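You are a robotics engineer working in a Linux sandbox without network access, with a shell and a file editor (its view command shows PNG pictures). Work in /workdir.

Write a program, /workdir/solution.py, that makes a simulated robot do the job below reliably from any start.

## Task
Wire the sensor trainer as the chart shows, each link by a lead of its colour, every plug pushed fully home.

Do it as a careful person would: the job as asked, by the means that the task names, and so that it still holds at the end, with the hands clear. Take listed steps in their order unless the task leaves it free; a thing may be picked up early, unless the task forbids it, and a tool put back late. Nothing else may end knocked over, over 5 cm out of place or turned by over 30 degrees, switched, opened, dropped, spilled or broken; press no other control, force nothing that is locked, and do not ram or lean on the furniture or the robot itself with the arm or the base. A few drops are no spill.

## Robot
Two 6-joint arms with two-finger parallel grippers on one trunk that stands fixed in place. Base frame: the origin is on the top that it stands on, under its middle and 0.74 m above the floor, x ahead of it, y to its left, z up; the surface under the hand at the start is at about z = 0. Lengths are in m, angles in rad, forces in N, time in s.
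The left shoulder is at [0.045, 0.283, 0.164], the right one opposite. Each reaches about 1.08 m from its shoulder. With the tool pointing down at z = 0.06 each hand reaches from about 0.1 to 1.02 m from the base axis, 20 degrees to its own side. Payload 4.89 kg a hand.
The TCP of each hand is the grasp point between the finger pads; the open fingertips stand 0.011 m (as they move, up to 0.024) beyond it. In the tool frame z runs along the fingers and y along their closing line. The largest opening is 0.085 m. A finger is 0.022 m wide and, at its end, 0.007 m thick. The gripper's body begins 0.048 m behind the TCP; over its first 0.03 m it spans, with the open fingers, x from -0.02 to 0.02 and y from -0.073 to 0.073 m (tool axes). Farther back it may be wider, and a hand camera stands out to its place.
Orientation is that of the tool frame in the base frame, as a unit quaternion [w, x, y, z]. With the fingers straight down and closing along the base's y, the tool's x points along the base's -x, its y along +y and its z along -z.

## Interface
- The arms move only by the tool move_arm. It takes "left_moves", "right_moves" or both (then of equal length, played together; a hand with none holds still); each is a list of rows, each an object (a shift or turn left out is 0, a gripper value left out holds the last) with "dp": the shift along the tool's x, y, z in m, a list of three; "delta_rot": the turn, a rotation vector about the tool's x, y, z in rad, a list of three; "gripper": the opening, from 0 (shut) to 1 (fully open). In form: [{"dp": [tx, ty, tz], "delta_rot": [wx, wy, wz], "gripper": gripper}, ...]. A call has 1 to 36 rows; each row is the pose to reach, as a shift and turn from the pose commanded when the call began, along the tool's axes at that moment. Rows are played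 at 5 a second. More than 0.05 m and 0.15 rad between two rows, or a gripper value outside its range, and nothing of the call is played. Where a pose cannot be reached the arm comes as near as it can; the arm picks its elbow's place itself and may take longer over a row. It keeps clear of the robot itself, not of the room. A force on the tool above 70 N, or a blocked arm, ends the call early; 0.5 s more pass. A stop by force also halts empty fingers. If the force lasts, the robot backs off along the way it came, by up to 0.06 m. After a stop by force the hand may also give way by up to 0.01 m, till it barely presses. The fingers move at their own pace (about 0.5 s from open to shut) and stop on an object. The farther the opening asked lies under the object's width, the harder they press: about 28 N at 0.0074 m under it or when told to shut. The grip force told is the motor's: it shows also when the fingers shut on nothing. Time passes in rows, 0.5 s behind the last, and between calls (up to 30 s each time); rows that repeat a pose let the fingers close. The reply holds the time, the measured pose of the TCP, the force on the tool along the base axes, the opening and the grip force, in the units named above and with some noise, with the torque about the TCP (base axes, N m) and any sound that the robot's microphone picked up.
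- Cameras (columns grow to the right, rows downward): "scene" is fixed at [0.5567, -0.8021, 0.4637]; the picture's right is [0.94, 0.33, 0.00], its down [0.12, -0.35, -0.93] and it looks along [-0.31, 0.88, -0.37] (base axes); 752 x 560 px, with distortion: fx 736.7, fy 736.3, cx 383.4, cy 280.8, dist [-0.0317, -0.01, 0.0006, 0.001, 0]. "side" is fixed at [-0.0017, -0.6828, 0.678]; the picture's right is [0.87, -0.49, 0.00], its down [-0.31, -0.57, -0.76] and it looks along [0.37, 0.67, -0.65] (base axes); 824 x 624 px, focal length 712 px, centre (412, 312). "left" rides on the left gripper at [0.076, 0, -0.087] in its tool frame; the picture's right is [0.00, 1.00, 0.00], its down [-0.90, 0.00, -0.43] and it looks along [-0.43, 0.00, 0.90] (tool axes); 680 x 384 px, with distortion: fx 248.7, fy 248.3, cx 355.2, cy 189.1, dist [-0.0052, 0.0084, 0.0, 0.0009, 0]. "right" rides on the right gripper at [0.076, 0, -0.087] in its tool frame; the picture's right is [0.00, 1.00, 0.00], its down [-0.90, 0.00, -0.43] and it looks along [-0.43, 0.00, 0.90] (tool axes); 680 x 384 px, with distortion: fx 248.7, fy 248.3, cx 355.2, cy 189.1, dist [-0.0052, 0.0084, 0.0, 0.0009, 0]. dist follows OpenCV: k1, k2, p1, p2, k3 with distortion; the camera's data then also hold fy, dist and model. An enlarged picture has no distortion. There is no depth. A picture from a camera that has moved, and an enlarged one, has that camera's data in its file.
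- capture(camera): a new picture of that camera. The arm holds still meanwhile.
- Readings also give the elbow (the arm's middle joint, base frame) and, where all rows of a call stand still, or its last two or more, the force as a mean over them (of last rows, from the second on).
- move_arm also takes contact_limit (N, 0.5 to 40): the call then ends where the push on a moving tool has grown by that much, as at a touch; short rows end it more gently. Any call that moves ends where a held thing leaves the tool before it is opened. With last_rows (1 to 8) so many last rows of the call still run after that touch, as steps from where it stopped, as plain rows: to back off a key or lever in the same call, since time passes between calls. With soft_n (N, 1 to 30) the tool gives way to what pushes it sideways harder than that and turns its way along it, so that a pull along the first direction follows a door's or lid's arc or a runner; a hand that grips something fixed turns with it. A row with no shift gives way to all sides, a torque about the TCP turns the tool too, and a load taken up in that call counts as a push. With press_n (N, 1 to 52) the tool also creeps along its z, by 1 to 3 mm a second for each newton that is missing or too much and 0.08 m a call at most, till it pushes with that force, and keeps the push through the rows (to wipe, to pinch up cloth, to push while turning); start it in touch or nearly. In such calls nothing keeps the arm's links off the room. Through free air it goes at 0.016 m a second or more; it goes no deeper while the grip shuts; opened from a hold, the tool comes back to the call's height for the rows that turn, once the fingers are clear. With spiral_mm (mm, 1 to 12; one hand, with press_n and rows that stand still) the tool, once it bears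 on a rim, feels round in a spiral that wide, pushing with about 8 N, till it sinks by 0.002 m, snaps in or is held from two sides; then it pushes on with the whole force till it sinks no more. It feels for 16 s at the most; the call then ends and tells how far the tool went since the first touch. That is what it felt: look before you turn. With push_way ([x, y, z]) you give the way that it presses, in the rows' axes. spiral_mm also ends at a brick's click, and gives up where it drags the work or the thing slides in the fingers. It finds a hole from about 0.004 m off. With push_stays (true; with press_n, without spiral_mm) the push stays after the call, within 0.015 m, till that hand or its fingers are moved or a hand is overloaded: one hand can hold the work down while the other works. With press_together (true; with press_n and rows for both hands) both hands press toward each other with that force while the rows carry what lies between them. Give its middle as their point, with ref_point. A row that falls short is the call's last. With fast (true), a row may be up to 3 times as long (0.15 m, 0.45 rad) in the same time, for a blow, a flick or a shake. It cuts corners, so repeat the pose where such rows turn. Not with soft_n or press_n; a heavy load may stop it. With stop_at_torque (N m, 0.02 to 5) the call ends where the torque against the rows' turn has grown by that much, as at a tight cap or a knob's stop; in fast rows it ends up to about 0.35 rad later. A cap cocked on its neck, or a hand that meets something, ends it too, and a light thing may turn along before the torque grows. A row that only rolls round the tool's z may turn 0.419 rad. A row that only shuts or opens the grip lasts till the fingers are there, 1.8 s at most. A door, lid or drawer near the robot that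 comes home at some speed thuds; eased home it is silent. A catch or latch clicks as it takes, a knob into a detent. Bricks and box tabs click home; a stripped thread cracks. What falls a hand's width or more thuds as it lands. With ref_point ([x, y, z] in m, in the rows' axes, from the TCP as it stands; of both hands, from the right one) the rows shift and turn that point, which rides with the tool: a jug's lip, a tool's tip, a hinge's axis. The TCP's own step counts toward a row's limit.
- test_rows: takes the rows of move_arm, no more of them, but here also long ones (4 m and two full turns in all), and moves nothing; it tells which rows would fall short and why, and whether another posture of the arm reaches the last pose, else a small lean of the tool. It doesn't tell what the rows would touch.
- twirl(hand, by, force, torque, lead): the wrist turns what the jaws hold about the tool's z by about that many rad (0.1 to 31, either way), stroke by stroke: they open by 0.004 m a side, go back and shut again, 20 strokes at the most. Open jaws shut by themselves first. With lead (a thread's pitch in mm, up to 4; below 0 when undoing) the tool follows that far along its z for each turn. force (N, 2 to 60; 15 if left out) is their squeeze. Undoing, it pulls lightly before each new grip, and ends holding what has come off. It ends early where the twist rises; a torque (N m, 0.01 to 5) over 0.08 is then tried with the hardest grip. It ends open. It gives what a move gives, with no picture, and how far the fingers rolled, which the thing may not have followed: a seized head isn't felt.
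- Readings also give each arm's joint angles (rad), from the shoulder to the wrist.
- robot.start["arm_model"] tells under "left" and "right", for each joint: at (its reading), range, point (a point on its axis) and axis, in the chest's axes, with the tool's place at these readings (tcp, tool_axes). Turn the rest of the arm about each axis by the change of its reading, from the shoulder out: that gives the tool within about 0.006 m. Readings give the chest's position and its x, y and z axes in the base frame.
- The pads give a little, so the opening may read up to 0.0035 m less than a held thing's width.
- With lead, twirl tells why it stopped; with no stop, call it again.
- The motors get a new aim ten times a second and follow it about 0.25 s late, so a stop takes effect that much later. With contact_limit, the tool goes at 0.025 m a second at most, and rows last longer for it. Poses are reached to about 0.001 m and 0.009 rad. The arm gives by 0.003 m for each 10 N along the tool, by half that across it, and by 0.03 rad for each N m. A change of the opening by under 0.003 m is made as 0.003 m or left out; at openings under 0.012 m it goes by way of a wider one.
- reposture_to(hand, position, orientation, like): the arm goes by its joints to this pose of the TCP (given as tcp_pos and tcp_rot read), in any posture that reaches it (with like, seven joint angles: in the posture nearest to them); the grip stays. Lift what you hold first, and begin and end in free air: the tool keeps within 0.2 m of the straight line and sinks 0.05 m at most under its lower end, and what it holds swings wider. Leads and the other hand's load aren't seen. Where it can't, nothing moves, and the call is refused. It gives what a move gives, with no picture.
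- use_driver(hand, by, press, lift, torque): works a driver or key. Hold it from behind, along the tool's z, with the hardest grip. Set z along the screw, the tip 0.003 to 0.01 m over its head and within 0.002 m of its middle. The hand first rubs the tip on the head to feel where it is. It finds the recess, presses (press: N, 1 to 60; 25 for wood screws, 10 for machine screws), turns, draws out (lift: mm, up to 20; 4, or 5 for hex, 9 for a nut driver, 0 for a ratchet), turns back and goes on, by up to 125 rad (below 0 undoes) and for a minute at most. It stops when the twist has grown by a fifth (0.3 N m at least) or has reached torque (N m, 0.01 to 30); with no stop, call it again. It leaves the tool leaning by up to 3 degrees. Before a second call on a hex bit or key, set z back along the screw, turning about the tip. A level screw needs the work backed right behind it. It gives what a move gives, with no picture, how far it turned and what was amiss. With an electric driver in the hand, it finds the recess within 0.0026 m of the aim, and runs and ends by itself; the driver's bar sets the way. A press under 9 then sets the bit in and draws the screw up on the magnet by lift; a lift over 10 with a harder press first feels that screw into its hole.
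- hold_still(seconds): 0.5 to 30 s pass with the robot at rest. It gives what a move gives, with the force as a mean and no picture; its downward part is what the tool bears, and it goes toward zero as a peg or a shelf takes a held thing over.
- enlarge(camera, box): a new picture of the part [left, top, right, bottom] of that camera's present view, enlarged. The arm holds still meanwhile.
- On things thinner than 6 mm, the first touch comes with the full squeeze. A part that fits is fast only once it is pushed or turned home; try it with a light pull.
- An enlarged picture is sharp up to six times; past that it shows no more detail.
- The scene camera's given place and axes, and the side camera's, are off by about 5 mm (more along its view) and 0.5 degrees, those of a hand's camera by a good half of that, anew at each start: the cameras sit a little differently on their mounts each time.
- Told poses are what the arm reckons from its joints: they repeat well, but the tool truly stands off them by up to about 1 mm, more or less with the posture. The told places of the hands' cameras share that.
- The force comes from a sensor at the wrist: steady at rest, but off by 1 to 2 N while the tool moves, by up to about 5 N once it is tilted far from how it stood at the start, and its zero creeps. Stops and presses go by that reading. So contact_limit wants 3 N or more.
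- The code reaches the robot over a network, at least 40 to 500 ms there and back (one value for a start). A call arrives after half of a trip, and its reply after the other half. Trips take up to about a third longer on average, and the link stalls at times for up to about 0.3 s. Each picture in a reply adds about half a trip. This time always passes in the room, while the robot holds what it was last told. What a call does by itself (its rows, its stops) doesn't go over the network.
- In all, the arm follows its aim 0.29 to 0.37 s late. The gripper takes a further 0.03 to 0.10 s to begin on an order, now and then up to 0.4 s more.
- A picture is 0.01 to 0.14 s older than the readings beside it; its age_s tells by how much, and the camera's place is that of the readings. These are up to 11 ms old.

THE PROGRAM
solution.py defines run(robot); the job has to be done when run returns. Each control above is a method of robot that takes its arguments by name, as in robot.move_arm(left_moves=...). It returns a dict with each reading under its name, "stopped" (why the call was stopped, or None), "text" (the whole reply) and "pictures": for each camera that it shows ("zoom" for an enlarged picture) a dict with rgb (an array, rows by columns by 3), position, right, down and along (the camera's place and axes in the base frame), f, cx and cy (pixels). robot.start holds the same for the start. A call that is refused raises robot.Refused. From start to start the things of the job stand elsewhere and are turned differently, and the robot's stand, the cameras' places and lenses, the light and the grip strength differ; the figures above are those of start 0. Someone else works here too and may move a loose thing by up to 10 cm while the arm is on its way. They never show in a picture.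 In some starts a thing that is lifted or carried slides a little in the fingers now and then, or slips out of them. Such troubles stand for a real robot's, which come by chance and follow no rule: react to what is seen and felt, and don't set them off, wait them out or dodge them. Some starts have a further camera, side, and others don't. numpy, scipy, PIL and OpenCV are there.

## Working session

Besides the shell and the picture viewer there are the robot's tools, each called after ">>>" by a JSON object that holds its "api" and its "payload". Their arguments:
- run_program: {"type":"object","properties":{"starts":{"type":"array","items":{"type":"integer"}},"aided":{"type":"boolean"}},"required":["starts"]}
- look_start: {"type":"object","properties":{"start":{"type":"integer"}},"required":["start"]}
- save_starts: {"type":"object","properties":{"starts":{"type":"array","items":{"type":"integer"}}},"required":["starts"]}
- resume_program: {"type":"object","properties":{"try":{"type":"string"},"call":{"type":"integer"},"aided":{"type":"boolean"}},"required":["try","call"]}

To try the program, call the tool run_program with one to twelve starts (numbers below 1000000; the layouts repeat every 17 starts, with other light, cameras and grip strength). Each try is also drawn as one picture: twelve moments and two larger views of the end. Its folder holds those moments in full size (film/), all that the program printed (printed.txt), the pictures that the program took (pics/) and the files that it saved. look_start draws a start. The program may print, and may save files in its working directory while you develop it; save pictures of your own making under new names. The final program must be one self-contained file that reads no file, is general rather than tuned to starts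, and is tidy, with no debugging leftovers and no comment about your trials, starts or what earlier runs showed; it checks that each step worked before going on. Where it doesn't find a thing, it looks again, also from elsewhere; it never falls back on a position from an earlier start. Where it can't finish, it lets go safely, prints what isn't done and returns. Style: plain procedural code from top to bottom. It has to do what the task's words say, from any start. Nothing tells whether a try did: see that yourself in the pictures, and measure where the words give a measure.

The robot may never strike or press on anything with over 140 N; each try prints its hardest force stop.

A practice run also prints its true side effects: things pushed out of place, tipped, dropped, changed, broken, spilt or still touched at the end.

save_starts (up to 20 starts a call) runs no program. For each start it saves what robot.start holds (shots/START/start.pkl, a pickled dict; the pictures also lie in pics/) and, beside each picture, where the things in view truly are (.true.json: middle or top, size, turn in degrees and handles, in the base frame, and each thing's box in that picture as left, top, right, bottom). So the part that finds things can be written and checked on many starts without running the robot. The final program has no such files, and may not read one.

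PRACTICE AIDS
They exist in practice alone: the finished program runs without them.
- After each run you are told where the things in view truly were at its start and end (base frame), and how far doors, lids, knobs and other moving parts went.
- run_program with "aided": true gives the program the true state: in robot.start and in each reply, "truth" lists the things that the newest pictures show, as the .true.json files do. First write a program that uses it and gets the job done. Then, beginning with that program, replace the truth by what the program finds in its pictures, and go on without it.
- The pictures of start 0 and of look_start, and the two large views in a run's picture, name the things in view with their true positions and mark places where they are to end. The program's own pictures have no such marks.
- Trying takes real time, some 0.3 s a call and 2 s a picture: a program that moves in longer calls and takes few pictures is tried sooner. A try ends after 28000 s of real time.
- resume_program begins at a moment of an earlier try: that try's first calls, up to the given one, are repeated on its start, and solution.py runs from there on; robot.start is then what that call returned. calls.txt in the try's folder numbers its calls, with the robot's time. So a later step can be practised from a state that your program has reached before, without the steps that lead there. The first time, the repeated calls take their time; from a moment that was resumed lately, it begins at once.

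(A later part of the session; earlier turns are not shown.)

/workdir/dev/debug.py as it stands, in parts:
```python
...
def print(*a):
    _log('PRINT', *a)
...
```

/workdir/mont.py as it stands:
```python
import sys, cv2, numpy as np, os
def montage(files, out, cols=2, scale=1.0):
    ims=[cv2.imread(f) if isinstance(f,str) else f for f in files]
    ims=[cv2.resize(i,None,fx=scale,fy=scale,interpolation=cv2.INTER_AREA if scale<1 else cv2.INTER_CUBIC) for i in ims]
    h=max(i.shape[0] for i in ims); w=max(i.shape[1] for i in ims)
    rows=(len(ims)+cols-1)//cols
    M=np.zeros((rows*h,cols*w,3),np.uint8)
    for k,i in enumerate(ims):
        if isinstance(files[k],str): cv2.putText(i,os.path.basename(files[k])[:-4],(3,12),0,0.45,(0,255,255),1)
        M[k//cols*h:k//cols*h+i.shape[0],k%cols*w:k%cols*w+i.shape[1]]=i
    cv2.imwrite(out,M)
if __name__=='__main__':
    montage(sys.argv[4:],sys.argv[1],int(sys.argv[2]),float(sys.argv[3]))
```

```bash
cd /workdir && sed -n 1010,1491p solution.py
```

```text
    """The tool's pose that stands the held plug upright or tilted, with its tip at that place."""
    axes = turn(Z * heading) @ turn(Y * (tilt - slant_of(held))) @ DOWN
    return tip - axes @ along_plug(held, 0.0), axes


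def slid(held, slips):
    """The held plug after each slip, a row of (aside, toward the tip, toward the camera, tilt)."""
    slant = slant_of(held) + slips[..., 3:]
    ways = np.array([Y, held["axis"], np.cross(Y, held["axis"])])
    return dict(held, middle=held["middle"] + slips[..., :3] @ ways,
                axis=np.sin(slant) * X + np.cos(slant) * Z)


def held_outline(plugs, eye):
    """Points on the edges of a stack of held plugs, grouped as the maps of edge_maps are."""
    outward = np.cross(Y, plugs["axis"])[:, None]

    def points(from_tip, aside, out):
        from_tip, aside, out = (v.reshape(-1, 1) for v in np.broadcast_arrays(from_tip, aside, out))
        return (plugs["middle"][:, None] + (BODY_MIDDLE - from_tip) * plugs["axis"][:, None]
                + aside * Y + out * outward)

    angles = np.linspace(-1.25, 1.25, 21)
    arc = BODY_RADIUS * np.sin(angles), BODY_RADIUS * np.cos(angles)
    flank = np.linspace(0.003, NOSE_END - 0.002, 10)
    end = points(0.0, np.linspace(-0.0018, 0.0018, 10), 0.0)
    end += 0.003 * np.sign(((end - eye) * plugs["axis"][:, None]).sum(2, keepdims=True)) * outward
    return [points(flank, -NOSE_RADIUS, 0.0), points(flank, NOSE_RADIUS, 0.0), end,
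            points(NOSE_END + np.linspace(0.0005, 0.0035, 5), [[-BODY_RADIUS], [BODY_RADIUS]], 0.0),
            points([[NOSE_END], [BODY_END]], *arc), points(COLLAR_END, *arc)]


def edge_maps(rgb):
    """Edges like the nose's two flanks and end, the collar's flanks, rims and a colour's border."""
    image = rgb.astype(np.float32)
    level = cv2.GaussianBlur(image.mean(2), (0, 0), 4)[..., None] + 10
    across, down = (ndimage.gaussian_filter(image, (1.2, 1.2, 0), order) / level
                    for order in ((0, 1, 0), (1, 0, 0)))
    edges = np.maximum([-across.mean(2), across.mean(2), -down.mean(2), np.abs(across).mean(2),
                        np.abs(down).mean(2), np.ptp(down, axis=2)], 0)
    return [edge / (cv2.dilate(edge, np.ones((7, 7))) + 0.05) for edge in edges]


def fit_held(view, held):
    """The held plug's pose that best fits the edges of a view given in the tool frame."""
    edges, dice = edge_maps(view["rgb"]), np.random.default_rng(0)
    slips = dice.normal(size=(20000, 4)) * (0.001, 0.004, 0.002, 0.3)
    slips *= dice.uniform(0.3, 1.3, (20000, 1))
    for blur in (4.0, 3.0, 2.5, 2.0, 1.5, 1.2, 1.0):
        score = sum(sample(cv2.GaussianBlur(edge, (0, 0), blur), project(view, part)).sum(1)
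                    for edge, part in zip(edges, held_outline(slid(held, slips), view["eye"])))
        best = slips[np.argsort(np.abs(slips[:, 2]) * DEPTH_PRIOR / blur - score)[:60]]
        slips = np.repeat(best, 50, 0)
        slips += dice.normal(size=slips.shape) * blur * (5e-5, 1e-4, 3e-4, 0.012)
    return slid(held, best[0])


def measure_held(job, hand, held):
    position, axes = tool_pose(job, hand)
    view = look_closely(job, hand, position + axes @ along_plug(held, BODY_END / 2), 3.8)
    view.update(eye=(view["eye"] - position) @ axes, axes=axes.T @ view["axes"])
    return fit_held(view, held)


def check_seat(held):
    """Makes sure that the plug sits in the fingers so that it can go all the way home."""
    spare = (along_plug(held, NOSE_END) - PAD_CORNER - PAD_WIDTH * X) @ held["axis"]
    if spare < 0.001 or not MIN_SLANT < slant_of(held) < MAX_SLANT:
        raise Trouble("the plug has to be gripped anew")


# ---------------------------------------------------------------- plugging in

def near_socket(held, place, heading, *spots):
    """Upright poses with the tip at each spot: so far beyond the socket, and so far above it."""
    ahead = turn(Z * heading) @ X
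    return [upright(held, place + beyond * ahead + above * Z, heading) for beyond, above in spots]


def choose_heading(job, hand, things, held, place):
    """The side from which the hand comes to a socket."""
    board, model = job["board"][hand], hand_model(RELEASE_OPENING)
    costs = {}
    for heading in board[3] + np.arange(-0.9, 0.91, 0.15):
        poses = near_socket(held, place, heading, (0.0, -NOSE_END), (0.0, 0.01), *SWEEPS[0])
        shifts = np.array([position for position, _ in poses]) - poses[0][0]
        costs[heading] = (crowding(board, things, model, *poses[0], shifts)
                          + 4 * (heading - board[3]) ** 2)
    for heading in sorted(costs, key=costs.get):
        poses = near_socket(held, place, heading, *WAY_IN, *SWEEPS[0], (0.0, -2 * NOSE_END))
        if reachable(job, hand, poses):
            return heading
    raise OutOfReach(f"the {hand} hand cannot reach the socket")


def nudge(job, hand, shift, step=0.002, rest=2):
    """Shifts the hand's aim, whatever it is pressing on."""
    position, axes = tool_pose(job, hand)
    return move(job, hand, [(position + shift, axes)], step=step, rest=rest)


def tip_depth(job, hand, held, place):
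    return place[2] - along_plug(in_base(held, *tool_pose(job, hand)), 0.0)[2]


def upward_force(job, hand):
    return job["reading"][hand + "_wrist_force"][2]


def enter_socket(job, hand, held, place, heading, free_force):
    """Feels for the socket's mouth; tells whether the nose went in."""
    for beyond in (0.0, 0.002, -0.002, 0.004, -0.004):
        arrived = move(job, hand, near_socket(held, place, heading, (beyond, SKIM)), step=0.005,
                       rest=2, contact_limit=10)
        check_hold(job, hand)
        if not arrived or upward_force(job, hand) - free_force > 6:
            return False
        nudge(job, hand, -0.007 * Z)
        if upward_force(job, hand) - free_force < 7.5 and tip_depth(job, hand, held, place) > 0.002:
            return True
        nudge(job, hand, 0.007 * Z, 0.004, 0)
    return False


def push_home(job, hand, held, place):
    """Pushes the entered plug down firmly, eases off, and tells whether it snapped home."""
    aim = tool_pose(job, hand)[0]
    for stroke in (NOSE_END + 0.007 - tip_depth(job, hand, held, place), 0.004):
        aim -= stroke * Z
        arrived = nudge(job, hand, -stroke * Z)
        home = ("snap" in job["reading"]["text"]
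                and tip_depth(job, hand, held, place) > NOSE_END - 0.0025)
        if home or not arrived:
            break
    if arrived:
        nudge(job, hand, tool_pose(job, hand)[0] - aim - 0.001 * Z, 0.004, 1)
    return home


def plug_in(job, hand, things, held, socket):
    """Brushes cables off the socket with the plug's nose, then pushes the plug home."""
    place = socket_place(job["board"][hand], socket)
    heading = choose_heading(job, hand, things, held, place)
    carry(job, hand, near_socket(held, place, heading, *WAY_IN), 0.02, 2)
    for sweep in SWEEPS:
        held.update(measure_held(job, hand, held))
        check_seat(held)
        free_force = upward_force(job, hand)
        move(job, hand, near_socket(held, place, heading, *sweep), step=0.005, contact_limit=8)
        job["seated"][socket] = held["colour"]
        job["not_home"].add(socket)
        if (enter_socket(job, hand, held, place, heading, free_force)
                and push_home(job, hand, held, place)):
            job["not_home"].remove(socket)
            return
        position, axes = tool_pose(job, hand)
        rise = HOVER + tip_depth(job, hand, held, place)
        carry(job, hand, [(position + rise * Z, axes)], 0.008, 2)
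        del job["seated"][socket]
    raise Trouble(f"the plug does not go home in {socket}")


def clear_spots(board, things, anchor):
    """Places and headings for a plug that lies with its cable toward the anchor, the best first."""
    choices = []
    for distance, heading in itertools.product((0.16, 0.185, 0.21), np.arange(-1.0, 1.01, 0.1)):
        ahead = turn(Z * heading) @ X
        tip = np.r_[anchor[:2], board[2]] - distance * ahead
        x, y, _ = to_board(board, tip)
        nearness = length(tip + 0.03 * ahead - things[:, :3]) / (0.02 + 2.7 * things[:, 3])
        outside = np.maximum([x + 0.17, off_shoulder(tip)[0] - tip[0] - 0.02, abs(tip[1]) - 0.3], 0)
        cost = things[:, 4] @ np.exp(-nearness ** 2) + ((outside / 0.02) ** 2).sum()
        cost += 5 * abs(y) + 2 * (heading - board[3]) ** 2 - 10 * distance
        choices.append((cost, tip, heading))
    return [choice[1:] for choice in sorted(choices, key=lambda choice: choice[0])]


def lay_out(job, hand, things, place, variant):
    """Lifts a lead till it hangs free of the others, and lays its lower plug on a clear spot.

    It hangs on the hub's side of the hand, so that it ends up without a twist.
    """
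    board = job["board"][hand]
    swing = -1.4 * np.sign(to_board(board, place)[1])
    axes = attitude(0.0, 0.0, swing)
    tip, heading = clear_spots(board, things, place)[2 * variant % 13]
    ahead = turn(Z * heading) @ X
    foot = tip - HANG_ASIDE * turn(Z * swing) @ X
    position = tool_pose(job, hand)[0]
    carry(job, hand, [(off_shoulder(position, HANG_BELOW + LAYING[0][1]), DOWN)], 0.015)
    carry(job, hand, [(off_shoulder(foot + along * ahead, HANG_BELOW + above), axes)
                      for along, above in LAYING], 0.01)


def lay_down(job, hand, things, held, anchor):
    """Lays the held plug flat on a clear spot before the trainer."""
    board = job["board"][hand]
    position, axes = tool_pose(job, hand)
    position[2] = max(position[2], 0.1)
    poses = [(position, axes), (np.r_[min(position[0], board[0] - 0.09), position[1:]], axes)]
    for tip, heading in clear_spots(board, things, anchor)[:24]:
        position, axes = upright(held, tip, heading, min(np.pi / 2, slant_of(held) + 0.65))
        if reachable(job, hand, poses + [(position + 0.08 * Z, axes), (position, axes)]):
            poses.append((position + 0.08 * Z, axes))
            break
    move(job, hand, poses, step=0.02)
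    position, axes = tool_pose(job, hand)
    position[2] += tip_depth(job, hand, held, board) + 0.012
    move(job, hand, [(position, axes)], step=0.005, contact_limit=6)


def withdraw(job, hand):
    """Lets go and backs away, tipping the hand so that a cable lying on it slides off."""
    position, axes = tool_pose(job, hand)
    if position[2] > 0.25 and not holds(job, hand):
        return
    move(job, hand, [(position, axes)], RELEASE_OPENING, rest=3)
    back = unit(np.cross(Z, axes[:, 1]))
    back *= np.clip(-2 * back[0], 0, 1)
    position[2] = max(position[2], 0.11)
    position += 0.025 * back
    move(job, hand, [(position, axes)], step=0.01)
    back = -length(back) * X
    places = off_shoulder(position + 0.065 * back), off_shoulder(position + 0.095 * back, 0.26)
    for heading, limit in ((0.0, 4), (0.8, 4), (-0.8, 4), (0.0, 25)):
        axes = attitude(0.0, 0.25, heading)
        move(job, hand, [(position + 0.015 * back, axes)], step=0.01, rest=1)
        if move(job, hand, [(place, axes) for place in places], step=0.01, contact_limit=limit):
            return


# ---------------------------------------------------------------- reading the chart

def word_shape(ink):
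    """A line of print as a unit vector: its whole outline, and its last letter."""
    x, y, width, height = cv2.boundingRect((ink > 0.5).astype(np.uint8))
    if height < 8:
        raise Trouble("a label of the chart is blank")
    line = ink[y:y + height, x:x + width].astype(np.float32)
    line = line[:, ndimage.maximum_filter1d(line.max(0), height // 4) > 0.5]
    shapes = [cv2.GaussianBlur(cv2.resize(part, size, interpolation=cv2.INTER_AREA), (0, 0), 1.2)
              for part, size in ((line, (64, 16)), (line[:, -int(0.75 * height):], (12, 16)))]
    return unit(np.concatenate([unit((shape - shape.mean()).ravel()) for shape in shapes]))


def printed(text):
    sheet, left = np.zeros((60, 400), np.float32), 10
    for letter in text:
        strokes = [5 * np.array(list(stroke), int).reshape(-1, 2) + (left, 10)
                   for stroke in STROKES.get(letter, "").split()]
        cv2.polylines(sheet, strokes, False, 1.0, 8)
        left = max([left] + [stroke[:, 0].max() for stroke in strokes]) + 16
    return sheet


def read_labels(labels, texts):
    """The texts in the order in which the labels show them."""
    shapes = []
    for label in labels:
        ground, ink = np.percentile(label, (30, 97))
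        shapes.append(word_shape(np.clip((label - ground) / (ink - ground + 1e-6), 0, 1)))
    likeness = np.array(shapes) @ np.array([word_shape(printed(text)) for text in texts]).T
    rows, order = linear_sum_assignment(-likeness)
    if likeness[rows, order].min() < 0.4:
        raise Trouble("a label of the chart is not legible")
    return order


def links_on_chart(view, board):
    """The chart's rows, each as (module, hub socket, colour)."""
    up, across = np.arange(0.275, 0.035, -0.0005), np.arange(0.2, -0.2, -0.0005)
    sheet = project(view, from_board(board, CHART_FOOT + up[:, None, None] * CHART_UP
                                     + across[:, None] * Y))
    shade = sample(view["rgb"].min(2).astype(np.float32), sheet)
    shade /= cv2.GaussianBlur(ndimage.grey_closing(shade, (75, 9)), (0, 0), 5) + 1
    patches = ndimage.binary_opening(ndimage.binary_fill_holes(shade < 0.7), np.ones((31, 61)))
    boxes = ndimage.find_objects(ndimage.label(patches)[0])
    columns = [[box for box in boxes if (box[1].start > len(across) / 2) == right]
               for right in (False, True)]
    if any(len(column) != len(MODULES) for column in columns):
        raise Trouble("the chart's labels are not found")
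    labels = [[shade[box][6:-6, 7:-7] for box in column] for column in columns]
    modules = read_labels(labels[0], MODULES)
    hubs = read_labels(labels[1], ["HUB  " + name for name in HUB_SOCKETS])
    lines = [sheet[left[0], left[1].stop + 20:right[1].start - 20] for left, right in zip(*columns)]
    return [(MODULES[module], HUB_SOCKETS[hub],
             max(HUES, key=lambda colour: sample(view[colour], line).sum()))
            for module, hub, line in zip(modules, hubs, lines)]


def read_chart(job, hand):
    """The chart's links, once two views of it read the same."""
    board, readings = job["board"][hand], []
    middle = from_board(board, CHART_FOOT + 0.155 * CHART_UP)
    for eye in ((-0.16, 0.0, 0.36), (-0.13, -0.08, 0.40), (-0.15, 0.07, 0.33),
                (-0.11, 0.02, 0.43), (-0.17, -0.04, 0.30)):
        try:
            links = links_on_chart(look_from(job, hand, from_board(board, eye), middle, 2.1), board)
        except Trouble:
            continue
        if links in readings:
            return links
        readings.append(links)
    raise Trouble("the chart cannot be read")


# ---------------------------------------------------------------- the job

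def side_of(link):
    return np.sign(SOCKETS[link[0]][1])


def use_hand(job, hand):
    if hand != job["hand"]:
        park(job, job["hand"])
        job["hand"] = hand


def set_up(job):
    """Finds the trainer, calibrates both hand cameras on it and reads the chart."""
    for hand in SIDE:
        lens = job["lens"][hand] = as_view(snap(job, hand))
        position, axes = tool_pose(job, hand)
        job["mount"][hand] = (lens["eye"] - position) @ axes, axes.T @ lens["axes"]
        job["fix"][hand] = np.zeros(6)
    for hand in SIDE:
        use_hand(job, hand)
        if not any(calibrate(job, hand) for _ in range(3)):
            raise Trouble("the trainer's sockets are not made out")
    # The hub's back row comes first, and in a row the socket nearest to the module.
    job["links"] = sorted(read_chart(job, "right"), key=lambda link: (
        -SOCKETS[link[1]][0], -side_of(link) * SOCKETS[link[1]][1]))
    job["setbacks"] = dict.fromkeys(job["links"], 0)


def take_stock(job, hand, scene):
    """Notes which plugs are seen in their sockets, and which links are seen made."""
    job["seated"] = {plug["socket"]: plug["colour"] for plug in scene["plugs"] if plug["socket"]}
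    job["not_home"] &= set(job["seated"])
    if len(job["seated"]) == 2 * len(job["links"]):
        job["not_home"] |= {socket for socket, height in plug_heights(job, hand).items()
                            if height > MAX_PROUD * (1.5 if socket in job["pressed"] else 1)}
    joined = [lead["sockets"] - job["not_home"] for lead in scene["leads"]]
    job["made"] = [link for link in job["links"] if set(link[:2]) in joined]


def next_link(job):
    """The first link not made yet, or None; one that keeps failing waits for the others."""
    return min((link for link in job["links"] if link not in job["made"]),
               key=lambda link: job["setbacks"][link] // 9, default=None)


def lead_of(scene, plug):
    """The lead that a plug belongs to; a stand-in where its cable was not traced."""
    return next((lead for lead in scene["leads"] if any(end is plug for end in lead["ends"])),
                {"ends": (plug,), "sockets": {plug["socket"]} - {None}, "cost": UNTRACED_COST})


def choose_plug(job, hand, scene, colour, socket):
    """The end of a loose lead of that colour that is best taken to a socket."""
    board = job["board"][hand]
    place, choices = socket_place(board, socket), []
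    for plug in scene["plugs"]:
        lead = lead_of(scene, plug)
        if plug["colour"] != colour or lead["sockets"] or len(lead["ends"]) + job["streak"] < 2:
            continue
        grip = reachable_grip(job, hand, plan_grips(board, scene, plug, job["tried"], TIGHT_GRIP))
        cost = grip["cost"] if grip else 2 * TIGHT_GRIP
        cost += 20 * length(plug["middle"] - place) + 0.2 * lead["cost"]
        cost += 8 * sum(length(plug["middle"] - spot) < 0.01 for spot in job["chosen"])
        choices.append((cost, plug))
    if not choices:
        raise OutOfReach(f"no loose {colour} lead is found")
    _, plug = min(choices, key=lambda choice: choice[0])
    job["chosen"].append(plug["middle"])
    return plug


def other_leads(scene, plug):
    """The obstacles that do not belong to a plug's own lead."""
    own = lead_of(scene, plug)["ends"]
    return obstacles([other for other in scene["plugs"] if all(end is not other for end in own)],
                     [lead for lead in scene["leads"] if lead["ends"] is not own], plug)


def connect(job, hand, scene, plug, socket, link):
    """Brings a plug home in one of a link's sockets, or else lays it down."""
    mate = link[socket == link[0]]
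    anchor = socket_place(job["board"][hand], mate if mate in job["seated"] else socket)
    second = mate in job["seated"] and not plug["socket"]
    held = pick(job, hand, scene, plug, EASY_GRIP if second else TIGHT_GRIP)
    lift(job, hand, plug)
    try:
        check_seat(held)
        if mate not in job["seated"]:
            lay_out(job, hand, other_leads(scene, plug), anchor, job["setbacks"][link])
        seated = [other for other in scene["plugs"] if other["socket"]]
        plug_in(job, hand, obstacles(seated, [], plug), held, socket)
    except Trouble:
        if holds(job, hand):
            lay_down(job, hand, other_leads(scene, plug), held, anchor)
        raise


def press_again(job, hand, scene, plug):
    """Pushes a plug that stands too high down again; the close look at the end checks it."""
    job["pressed"].add(plug["socket"])
    held = pick(job, hand, scene, plug, TIGHT_GRIP)
    push_home(job, hand, held, socket_place(job["board"][hand], plug["socket"]))
    job["not_home"].remove(plug["socket"])


def advance(job, hand, scene, link):
    """Takes a link one step further; where it is stuck or wrong, one step back."""
    *sockets, colour = link
    seated = {plug["socket"]: plug for plug in scene["plugs"]}
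    filled = [socket for socket in sockets if socket in seated]
    empty = [socket for socket in sockets if socket not in seated]
    loose = [socket for socket in filled if socket in job["not_home"]]
    if not filled:
        plug = choose_plug(job, hand, scene, colour, empty[0])
        connect(job, hand, scene, plug, empty[0], link)
    elif loose and loose[-1] not in job["pressed"]:
        press_again(job, hand, scene, seated[loose[-1]])
    elif loose or (empty and job["streak"] >= 2):
        socket, job["streak"] = (loose or filled)[-1], 0
        connect(job, hand, scene, seated[socket], socket, link)
    elif empty:
        lead = next((lead for lead in scene["leads"] if lead["sockets"] == set(filled)), None)
        if lead is None:
            raise Trouble(f"the loose end for {empty[0]} is not found")
        connect(job, hand, scene, lead["ends"][1], empty[0], link)
    elif job["streak"] >= 2:
        plug = seated[filled[-1]]
        held = pick(job, hand, scene, plug, TIGHT_GRIP)
        lift(job, hand, plug)
        lay_down(job, hand, other_leads(scene, plug), held, plug["middle"])
    else:
        raise Trouble("the two plugs do not seem to be on one lead")


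def wire(job):
    """Works through the links, looking anew before each step, till all are seen made."""
    other_hand = False
    for step in range(MAX_STEPS):
        link = next_link(job)
        if link is None:
            return
        side = side_of(link)
        hand = "left" if (side > 0) != other_hand else "right"
        use_hand(job, hand)
        try:
            scene = survey(job, hand, step if job["streak"] else 0)
            take_stock(job, hand, scene)
            if next_link(job) != link:
                link, job["streak"] = next_link(job), 0
            if link is not None and side_of(link) == side:
                advance(job, hand, scene, link)
            other_hand, job["streak"] = False, 0
        except (Trouble, job["robot"].Refused) as trouble:
            print(f"{link[0]} to {link[1]}: {trouble}.")
            other_hand = (isinstance(trouble, OutOfReach) and job["streak"] % 2 == 1
                          and not set(link) & set(job["seated"]))
            job["setbacks"][link] += 1
            job["streak"] += 1
        withdraw(job, hand)


def run(robot):
    job = {"robot": robot, "reading": robot.start, "hand": "right",
           "lens": {}, "mount": {}, "fix": {}, "board": {}, "grey": {},
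           "links": [], "made": [], "seated": {}, "not_home": set(), "pressed": set(),
           "tried": [], "chosen": [], "setbacks": {}, "streak": 0}
    try:
        set_up(job)
        wire(job)
    except (Trouble, robot.Refused) as trouble:
        print(f"The trainer is not wired: {trouble}.")
        withdraw(job, job["hand"])
    park(job, job["hand"])
    for link in job["links"]:
        print("{} to {} by a {} lead:".format(*link), "done" if link in job["made"] else "NOT DONE")
```

```bash
cd /workdir && ls runs | tail -14 && ls runs/034_start5006 runs/034_start5006/film && cat runs/034_start5006/printed.txt | uniq -c && wc -l runs/034_start5006/calls.txt && cat dev/debug.py && cat exp.sh && cat dev/lib.py | head -80
```

```text
033_start1095
033_start52
034_start5001
034_start5002
034_start5003
034_start5006
034_start5008
034_start5009
034_start5010
034_start5011
034_start5012
034_start5013
034_start5014
034_start5016
runs/034_start5006:
calls.txt
film
film.png
pics
printed.txt
solution.py

runs/034_start5006/film:
00_0s.png
01_45s.png
02_140s.png
03_245s.png
04_452s.png
05_719s.png
06_1143s.png
07_1437s.png
08_1787s.png
09_2200s.png
10_2852s.png
11_3452s.png
      2 BUZZER to OUT 2: the right hand cannot get at the blue plug.
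      2 BUZZER to OUT 2: the two plugs do not seem to be on one lead.
      2 BUZZER to OUT 2: there is no room for the fingers at the blue plug.
      1 BUZZER to OUT 2: the plug is not between the fingers.
      1 BUZZER to OUT 2: the fingers do not get down beside the plug.
      1 LAMP to OUT 1: no loose blue lead is found.
      8 LAMP to OUT 1: there is no room for the fingers at the blue plug.
      1 METAL to IN 1: the plug has to be gripped anew.
      1 LAMP to OUT 1: no loose blue lead is found.
     19 LAMP to OUT 1: there is no room for the fingers at the blue plug.
      1 LAMP to OUT 1: the blue plug is no longer where it was seen.
      4 LAMP to OUT 1: there is no room for the fingers at the blue plug.
      1 SUPPLY to 24 V by a red lead: done
      1 BUZZER to OUT 2 by a blue lead: done
      1 LAMP to OUT 1 by a blue lead: NOT DONE
      1 METAL to IN 1 by a yellow lead: done
      1 LIMIT to IN 2 by a yellow lead: done
      1 LIGHT to IN 3 by a yellow lead: done
1400 runs/034_start5006/calls.txt


# ======== development wrappers
import pickle as _pk, time as _tm, builtins as _bi
_L = open('log.txt', 'w'); _D = {'n': 0, 'calls': 0, 't': 0, 'truth': None}
def _log(*a):
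    _bi.print(f"[{_D['calls']} {_D['t']:.0f}s]", *a, file=_L); _L.flush()
def print(*a):
    _log('PRINT', *a)
def _mm(v): return np.round(np.asarray(v) * 1000, 1).tolist()
def _desc(p):
    c = along_plug(p, 0.023); t = ''
    tr = [t for t in (_D['truth'] or []) if 'plug' in t['name'] and 'centre' in t and length(c - t['centre']) < 0.015]
    if tr:
        tr = min(tr, key=lambda t: length(c - t['centre'])); t = f" TRUE err {_mm(c - tr['centre'])} hd {tr.get('yaw', -90) + 90:.0f} tilt {tr.get('tilt')}"
    return f"{p['colour']} {p['socket'] or ''} {np.round(c*1000).astype(int).tolist()} hd {np.degrees(np.arctan2(-p['axis'][1], -p['axis'][0])):.0f} tilt {np.degrees(np.arccos(-p['axis'][2])):.0f} lk {np.round(p['likeness'], 2).tolist()}" + t
def _wrap(name):
    def deco(g):
        f = globals()[name]
        globals()[name] = lambda *a, **k: g(f, *a, **k)
    return deco
def _draw(scene, name):
    ims = []
    for v in scene['views']:
        im = v['rgb'][..., ::-1].copy(); im[::4, ::4][v['open'][::4, ::4] < 0.5] = (0, 0, 255)
        for k, l in enumerate(scene['leads']):
            for q in project(v, l['cable'])[::2]: cv2.circle(im, tuple(int(x) for x in q.round()), 1, [(0, 255, 0), (255, 0, 255), (255, 255, 0)][k % 3], -1)
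        for k, p in enumerate(scene['plugs']):
            q = project(v, along_plug(p, np.array([0, 0.045]))).round().astype(int)
            cv2.line(im, tuple(q[0].tolist()), tuple(q[1].tolist()), (255, 255, 255), 1); cv2.putText(im, str(k), tuple((q[0] + [4, -2]).tolist()), 0, 0.4, (255, 255, 255))
        ims.append(im)
    cv2.imwrite(name, np.vstack([np.hstack(ims[:2]), np.hstack(ims[2:4]), np.hstack(ims[4:6])]))
@_wrap('make_out')
def _(f, job, views, board):
    sc = f(job, views, board); _D['n'] += 1; hand = job['hand']; sc['views'] = views
    _log('SURVEY', _D['n'], hand)
    for i, p in enumerate(sc['plugs']): _log('   plug', i, _desc(p))
    ix = lambda p: [i for i, q in enumerate(sc['plugs']) if q is p][0]
    _log('  leads', [(ix(l['ends'][0]), ix(l['ends'][1]), round(float(l['cost']), 1), len(l['cable']) * 5 - 5) for l in sc['leads']])
    _draw(sc, f"sv{_D['n']:02d}.jpg")
    keys = ('rgb', 'eye', 'axes', 'f', 'centre', 'dist')
    _pk.dump({'hand': hand, 'job': {k: v for k, v in job.items() if k not in ('robot', 'reading')}, 'truth': _D['truth'],
              'plugs': sc['plugs'], 'leads': sc['leads'], 'views': [dict({k: v[k] for k in keys}, open=np.packbits(v['open'] > 0.5, 1)) for v in sc['views']]}, open(f"sv{_D['n']:02d}.pkl", 'wb'))
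    return sc
@_wrap('inspect')
def _(f, job, hand, plug):
    _log('TARGET', _desc(plug)); r = f(job, hand, plug); _log('  inspect', _desc(r)); return r
@_wrap('plan_grips')
def _(f, board, scene, plug, *a, **k):
    t = _tm.process_time(); r = f(board, scene, plug, *a, **k)
    _log('   grips', _mm(plug['middle']), [(np.round(g['choice'], 3).tolist(), round(float(g['cost']), 1)) for g in r[:1]], f'{_tm.process_time()-t:.1f}s'); return r
@_wrap('make_plug')
def _(f, ev, *a):
    r = f(ev, *a)
    if len(ev) < 3: _log('  look', len(ev), _desc(r))
    return r
@_wrap('reachable')
def _(f, *a):
    r = f(*a)
    if not r: _log('   unreachable', _D['test'][:200].replace('\n', ' | '))
    return r
@_wrap('pick')
def _(f, job, hand, *a, **k):
    r = f(job, hand, *a, **k); _log('  picked tip', _mm(along_plug(r, 0.0)), 'w', job['reading'][hand + '_gripper_width'], job['reading'][hand + '_gripper_force']); return r
@_wrap('choose_heading')
def _(f, *a):
    r = f(*a); _log('  heading', round(r, 2)); return r
@_wrap('fit_held')
def _(f, view, held):
    _D['view'] = view; return f(view, held)
@_wrap('measure_held')
def _(f, job, hand, held):
    r = f(job, hand, held)
    _pk.dump({'view': _D['view'], 'held': {k: held[k] for k in ('middle', 'axis', 'colour')}, 'fit': r, 'pose': tool_pose(job, hand), 'truth': _D['truth'], 'board': job['board'][hand], 'hand': hand}, open(f"held{_D['calls']:04d}.pkl", 'wb'))
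    _log("  held slip", _mm((r['middle'] - held['middle']) @ np.array([Y, held['axis'], np.cross(Y, held['axis'])]).T), round(np.degrees(slant_of(r) - slant_of(held)), 1), 'slant', round(slant_of(r), 2), _desc(in_base(r, *tool_pose(job, hand)))); return r
@_wrap('nudge')
def _(f, job, hand, shift, *a, **k):
    p = tool_pose(job, hand)[0]; F = np.array(job['reading'][hand + '_wrist_force']); r = f(job, hand, shift, *a, **k)
    if shift[2] < 0: _log('   nudge', _mm(shift[2]), 'went', _mm(tool_pose(job, hand)[0] - p), 'dF', np.round(job['reading'][hand + '_wrist_force'] - F, 1).tolist(), 'T', job['reading'][hand + '_torque'])
    return r
@_wrap('push_home')
def _(f, job, hand, held, place):
    r = f(job, hand, held, place); _log('  HOME' if r else '  NOT HOME', 'depth', _mm(tip_depth(job, hand, held, place)), 'xy', _mm((along_plug(in_base(held, *tool_pose(job, hand)), 0.005) - place)[:2]), 'F', job['reading'][hand + '_wrist_force']); return r
@_wrap('connect')
def _(f, *a):
    _log('CONNECT', a[-2], 'REPLUG' if a[-3]['socket'] else ''); return f(*a)
@_wrap('clear_spots')
def _(f, *a):
    r = f(*a); _log('  SPOT', _mm(r[0][0]), round(r[0][1], 2)); return r
@_wrap('track_board')
def _(f, job, hand, views):
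    b = job['board'][hand]; f(job, hand, views)
    if b is not job['board'][hand]: _log('PRINT BOARD MOVED', _mm(job['board'][hand] - b))
_FILM = False
def _shot(job, tag):
    R = job['robot']; v = as_view(R.start['pictures']['scene']); q = project(v, np.array([0.33, -0.12, 0.2])); w = 260
    box = [int(max(q[0] - w, 0)), int(max(q[1] - w, 0)), int(min(q[0] + w, 752)), int(min(q[1] + w, 560))]
    cv2.imwrite(f"x_{_D['calls']:04d}.png", R.enlarge(camera='scene', box=box)['pictures']['zoom']['rgb'][..., ::-1])
    _log('  SHOT', _mm(tool_pose(job, job['hand'])[0]), [(t['name'][:1], _mm(t['centre']), t.get('tilt')) for t in _D['truth'] or [] if 'plug' in t['name'] and 'centre' in t and t['centre'][2] > 0.013 and abs(t['centre'][2] - 0.054) > 0.0011])
@_wrap('carry')
def _(f, job, hand, poses, *a):
    if not _D.get('film'): return f(job, hand, poses, *a)
    for p in poses: f(job, hand, [p], *a); _shot(job, '')
@_wrap('lay_out')
def _(f, *a):
    _D['film'] = _FILM
    try: return f(*a)
    finally: _D['film'] = False
@_wrap('plug_heights')
def _(f, *a):
    r = f(*a); _log('HEIGHTS', {k: _mm(v) for k, v in r.items()}); return r
@_wrap('lay_down')
def _(f, *a):
    _log('  LAY DOWN'); return f(*a)
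@_wrap('read_chart')
def _(f, *a):
    r = f(*a); _log('CHART', r); return r
@_wrap('run')
def _(f, robot):
    def hook(name):
        g = getattr(robot, name)
        def h(**k):
            r = g(**k); _D['calls'] += 1; _D['t'] = r.get('time_s', _D['t'])
            if name in ('capture', 'enlarge'): _D['truth'] = r.get('truth')
            if name == 'test_rows': _D['test'] = r['text']
            if name == 'move_arm':
                x = [l for l in r['text'].split('\n') if not l.startswith(('left_', 'right_', 'chest', 'time_s', 'head pan', 'stops so far')) and 'joints allow' not in l]
                if x: _log('   >>', ' | '.join(x).split('; the commanded')[0][:200], _mm(r[[h for h in SIDE if h + '_moves' in k][0] + '_tcp_pos']))
            return r
        setattr(robot, name, h)
    for n in ('move_arm', 'capture', 'enlarge', 'test_rows'): hook(n)
    t = _tm.time()
    try: f(robot)
    except Exception:
        import traceback; _log(traceback.format_exc()); raise
    _log('real', round(_tm.time() - t))
#!/bin/bash
# exp.sh script.py  : script defines go(job); job is chosen among runs/$RUNS by joint-free match on start pictures
cd /workdir; cat $(ls src/p*.py | LC_ALL=C sort) > solution.py
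python3 - "$@" >> solution.py <<'P'
import sys,pickle,base64
jobs={}
for a in sys.argv[2:]:
    r,n,call=a.split(':'); d=pickle.load(open(f'runs/{r}/sv{int(n):02d}.pkl','rb')); j=d['job']
    for h in j['lens']: j['lens'][h]['rgb']=None
    t=[float(l.split()[1]) for l in open(f'runs/{r}/calls.txt') if l.split()[0]==call][0]
    j['name']=a; j['scene']={'plugs':d['plugs'],'leads':d['leads']}
    try: j['held']=dict(pickle.load(open(f'runs/{r}/held{int(call):04d}.pkl','rb'))['held'],socket=None,likeness=[0,0,0])
    except OSError: pass
    jobs[t]=j
print("import pickle as _p, base64 as _b\n_JOBS=_p.loads(_b.b64decode(%r))"%base64.b64encode(pickle.dumps(jobs)))
print(open(sys.argv[1]).read())
print('''
def run(robot):
    job=_JOBS[min(_JOBS,key=lambda t:abs(t-robot.start['time_s']))]
    for h in job['lens']: job['lens'][h]['rgb']=np.zeros((384,680,3),np.uint8)
    job.update(robot=robot,reading=robot.start); go(job)
''')
P
cat dev/debug.py >> solution.py; python3 -m py_compile solution.py; rm -rf __pycache__
import glob, pickle, sys, time, os
sys.path.insert(0,'/workdir')
from mont import montage
for _f in sorted(glob.glob('/workdir/src/p*.py')):
    exec(compile(open(_f).read(), _f, 'exec'))
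def surveys():
    for f in sorted(glob.glob('/workdir/runs/00[89]_start*/survey.pkl'), key=lambda f:int(f.split('start')[1].split('/')[0])):
        yield int(f.split('start')[1].split('/')[0]), pickle.load(open(f,'rb'))
def load_sv(f):
    d=pickle.load(open(f,'rb'))
    for v in d['views']:
        v['open']=np.unpackbits(v['open'],1)[:,:680].astype(np.float32); add_colours(v,d['job']['grey'][d['hand']])
    return d
```

```bash
cd /workdir && ls runs/034_start5006/pics | wc -l && ls runs/034_start5006/pics | tail -20 && cat runs/034_start5006/pics/$(ls runs/034_start5006/pics | grep json | tail -1); sed -n 1,3p runs/034_start5006/calls.txt | cut -c1-200; cat mont.py
```

```text
1034
962_zoom.json
962_zoom.png
974_zoom.json
974_zoom.png
976_zoom.json
976_zoom.png
978_zoom.json
978_zoom.png
980_zoom.json
980_zoom.png
982_zoom.json
982_zoom.png
984_zoom.json
984_zoom.png
988_zoom.json
988_zoom.png
990_zoom.json
990_zoom.png
993_zoom.json
993_zoom.png
{"position": [0.1886, 0.2096, 0.1679], "right": [0.2911, 0.9567, 0.0024], "down": [0.9066, -0.275, -0.3201], "along": [-0.3056, 0.0953, -0.9474], "f": 619.9, "cx": 335.9, "cy": 52.7, "age_s": 0.095}1 0.1 s capture
2 0.2 s capture
3 3.9 s move_arm
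import sys, cv2, numpy as np, os
def montage(files, out, cols=2, scale=1.0):
    ims=[cv2.imread(f) if isinstance(f,str) else f for f in files]
    ims=[cv2.resize(i,None,fx=scale,fy=scale,interpolation=cv2.INTER_AREA if scale<1 else cv2.INTER_CUBIC) for i in ims]
    h=max(i.shape[0] for i in ims); w=max(i.shape[1] for i in ims)
    rows=(len(ims)+cols-1)//cols
    M=np.zeros((rows*h,cols*w,3),np.uint8)
    for k,i in enumerate(ims):
        if isinstance(files[k],str): cv2.putText(i,os.path.basename(files[k])[:-4],(3,12),0,0.45,(0,255,255),1)
        M[k//cols*h:k//cols*h+i.shape[0],k%cols*w:k%cols*w+i.shape[1]]=i
    cv2.imwrite(out,M)
if __name__=='__main__':
    montage(sys.argv[4:],sys.argv[1],int(sys.argv[2]),float(sys.argv[3]))
```

View /workdir/runs/034_start5006/film.png

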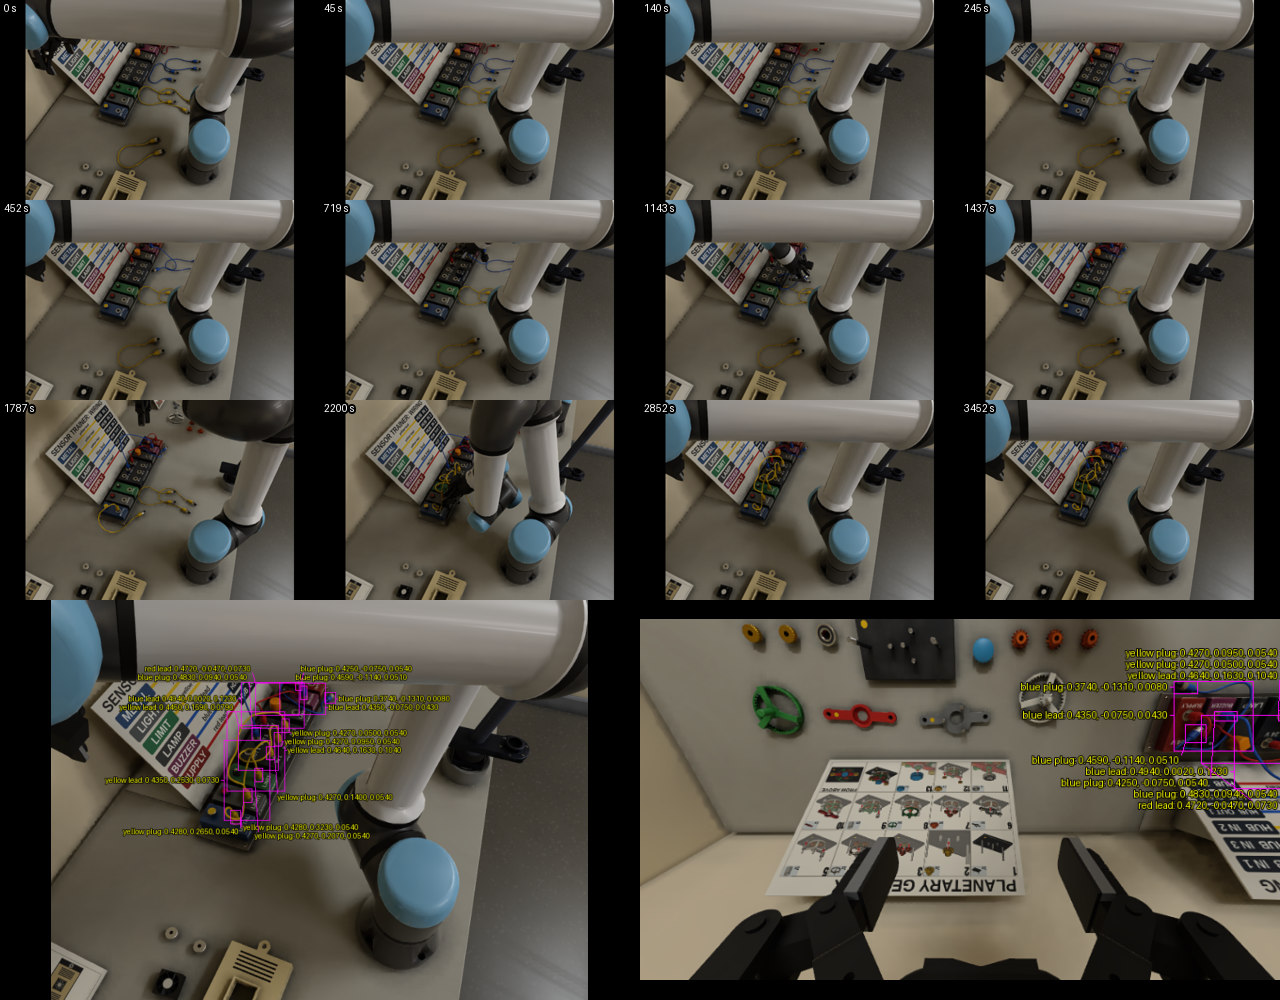

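```bash
cd /workdir && python3 - <<'P'
import glob,os
from mont import montage
z=sorted(glob.glob('runs/034_start5006/pics/*_zoom.png'),key=lambda f:int(os.path.basename(f).split('_')[0]))
print([os.path.basename(f) for f in z[-10:]])
montage(z[-8:],'/tmp/a.png',2,1.0)
P
ls dev runs/033_start52 | head -120
```

```text
['1451_zoom.png', '1453_zoom.png', '1455_zoom.png', '1457_zoom.png', '1459_zoom.png', '1461_zoom.png', '1463_zoom.png', '1465_zoom.png', '1467_zoom.png', '1469_zoom.png']
dev:
ba1.py
base.py
crop.py
debug.py
e1.py
e2.py
e3.py
e4.py
e5.py
e6.py
ed.py
ends.py
heldm.py
hm.py
lib.py
light.py
off.py
ov.sh
pm.py
pushes.py
second.py
seq.py
shape.py
sock.py
t.py
t2.py
t3.py
t4.py
t5.py
t6.py
t7.py
t8.py
t9.py
tc.py
tc2.py
th.py
tr.py
trials.py
twist.py
x_lay.py
x_press.py
x_snag.py
xm.py

runs/033_start52:
calls.txt
film
film.png
held0067.pkl
held0101.pkl
held0142.pkl
held0205.pkl
held0274.pkl
held0308.pkl
held0370.pkl
held0511.pkl
held0590.pkl
held0674.pkl
held0758.pkl
held0873.pkl
held0936.pkl
held0979.pkl
held1013.pkl
held1063.pkl
log.txt
pics
printed.txt
solution.py
sv01.jpg
sv01.pkl
sv02.jpg
sv02.pkl
sv03.jpg
sv03.pkl
sv04.jpg
sv04.pkl
sv05.jpg
sv05.pkl
sv06.jpg
sv06.pkl
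sv07.jpg
sv07.pkl
sv08.jpg
sv08.pkl
sv09.jpg
sv09.pkl
sv10.jpg
sv10.pkl
sv11.jpg
sv11.pkl
sv12.jpg
sv12.pkl
sv13.jpg
sv13.pkl
sv14.jpg
sv14.pkl
sv15.jpg
sv15.pkl
sv16.jpg
sv16.pkl
sv17.jpg
sv17.pkl
sv18.jpg
sv18.pkl
sv19.jpg
sv19.pkl
sv20.jpg
sv20.pkl
sv21.jpg
sv21.pkl
sv22.jpg
sv22.pkl
sv23.jpg
sv23.pkl
sv24.jpg
sv24.pkl
sv25.jpg
sv25.pkl
sv26.jpg
```

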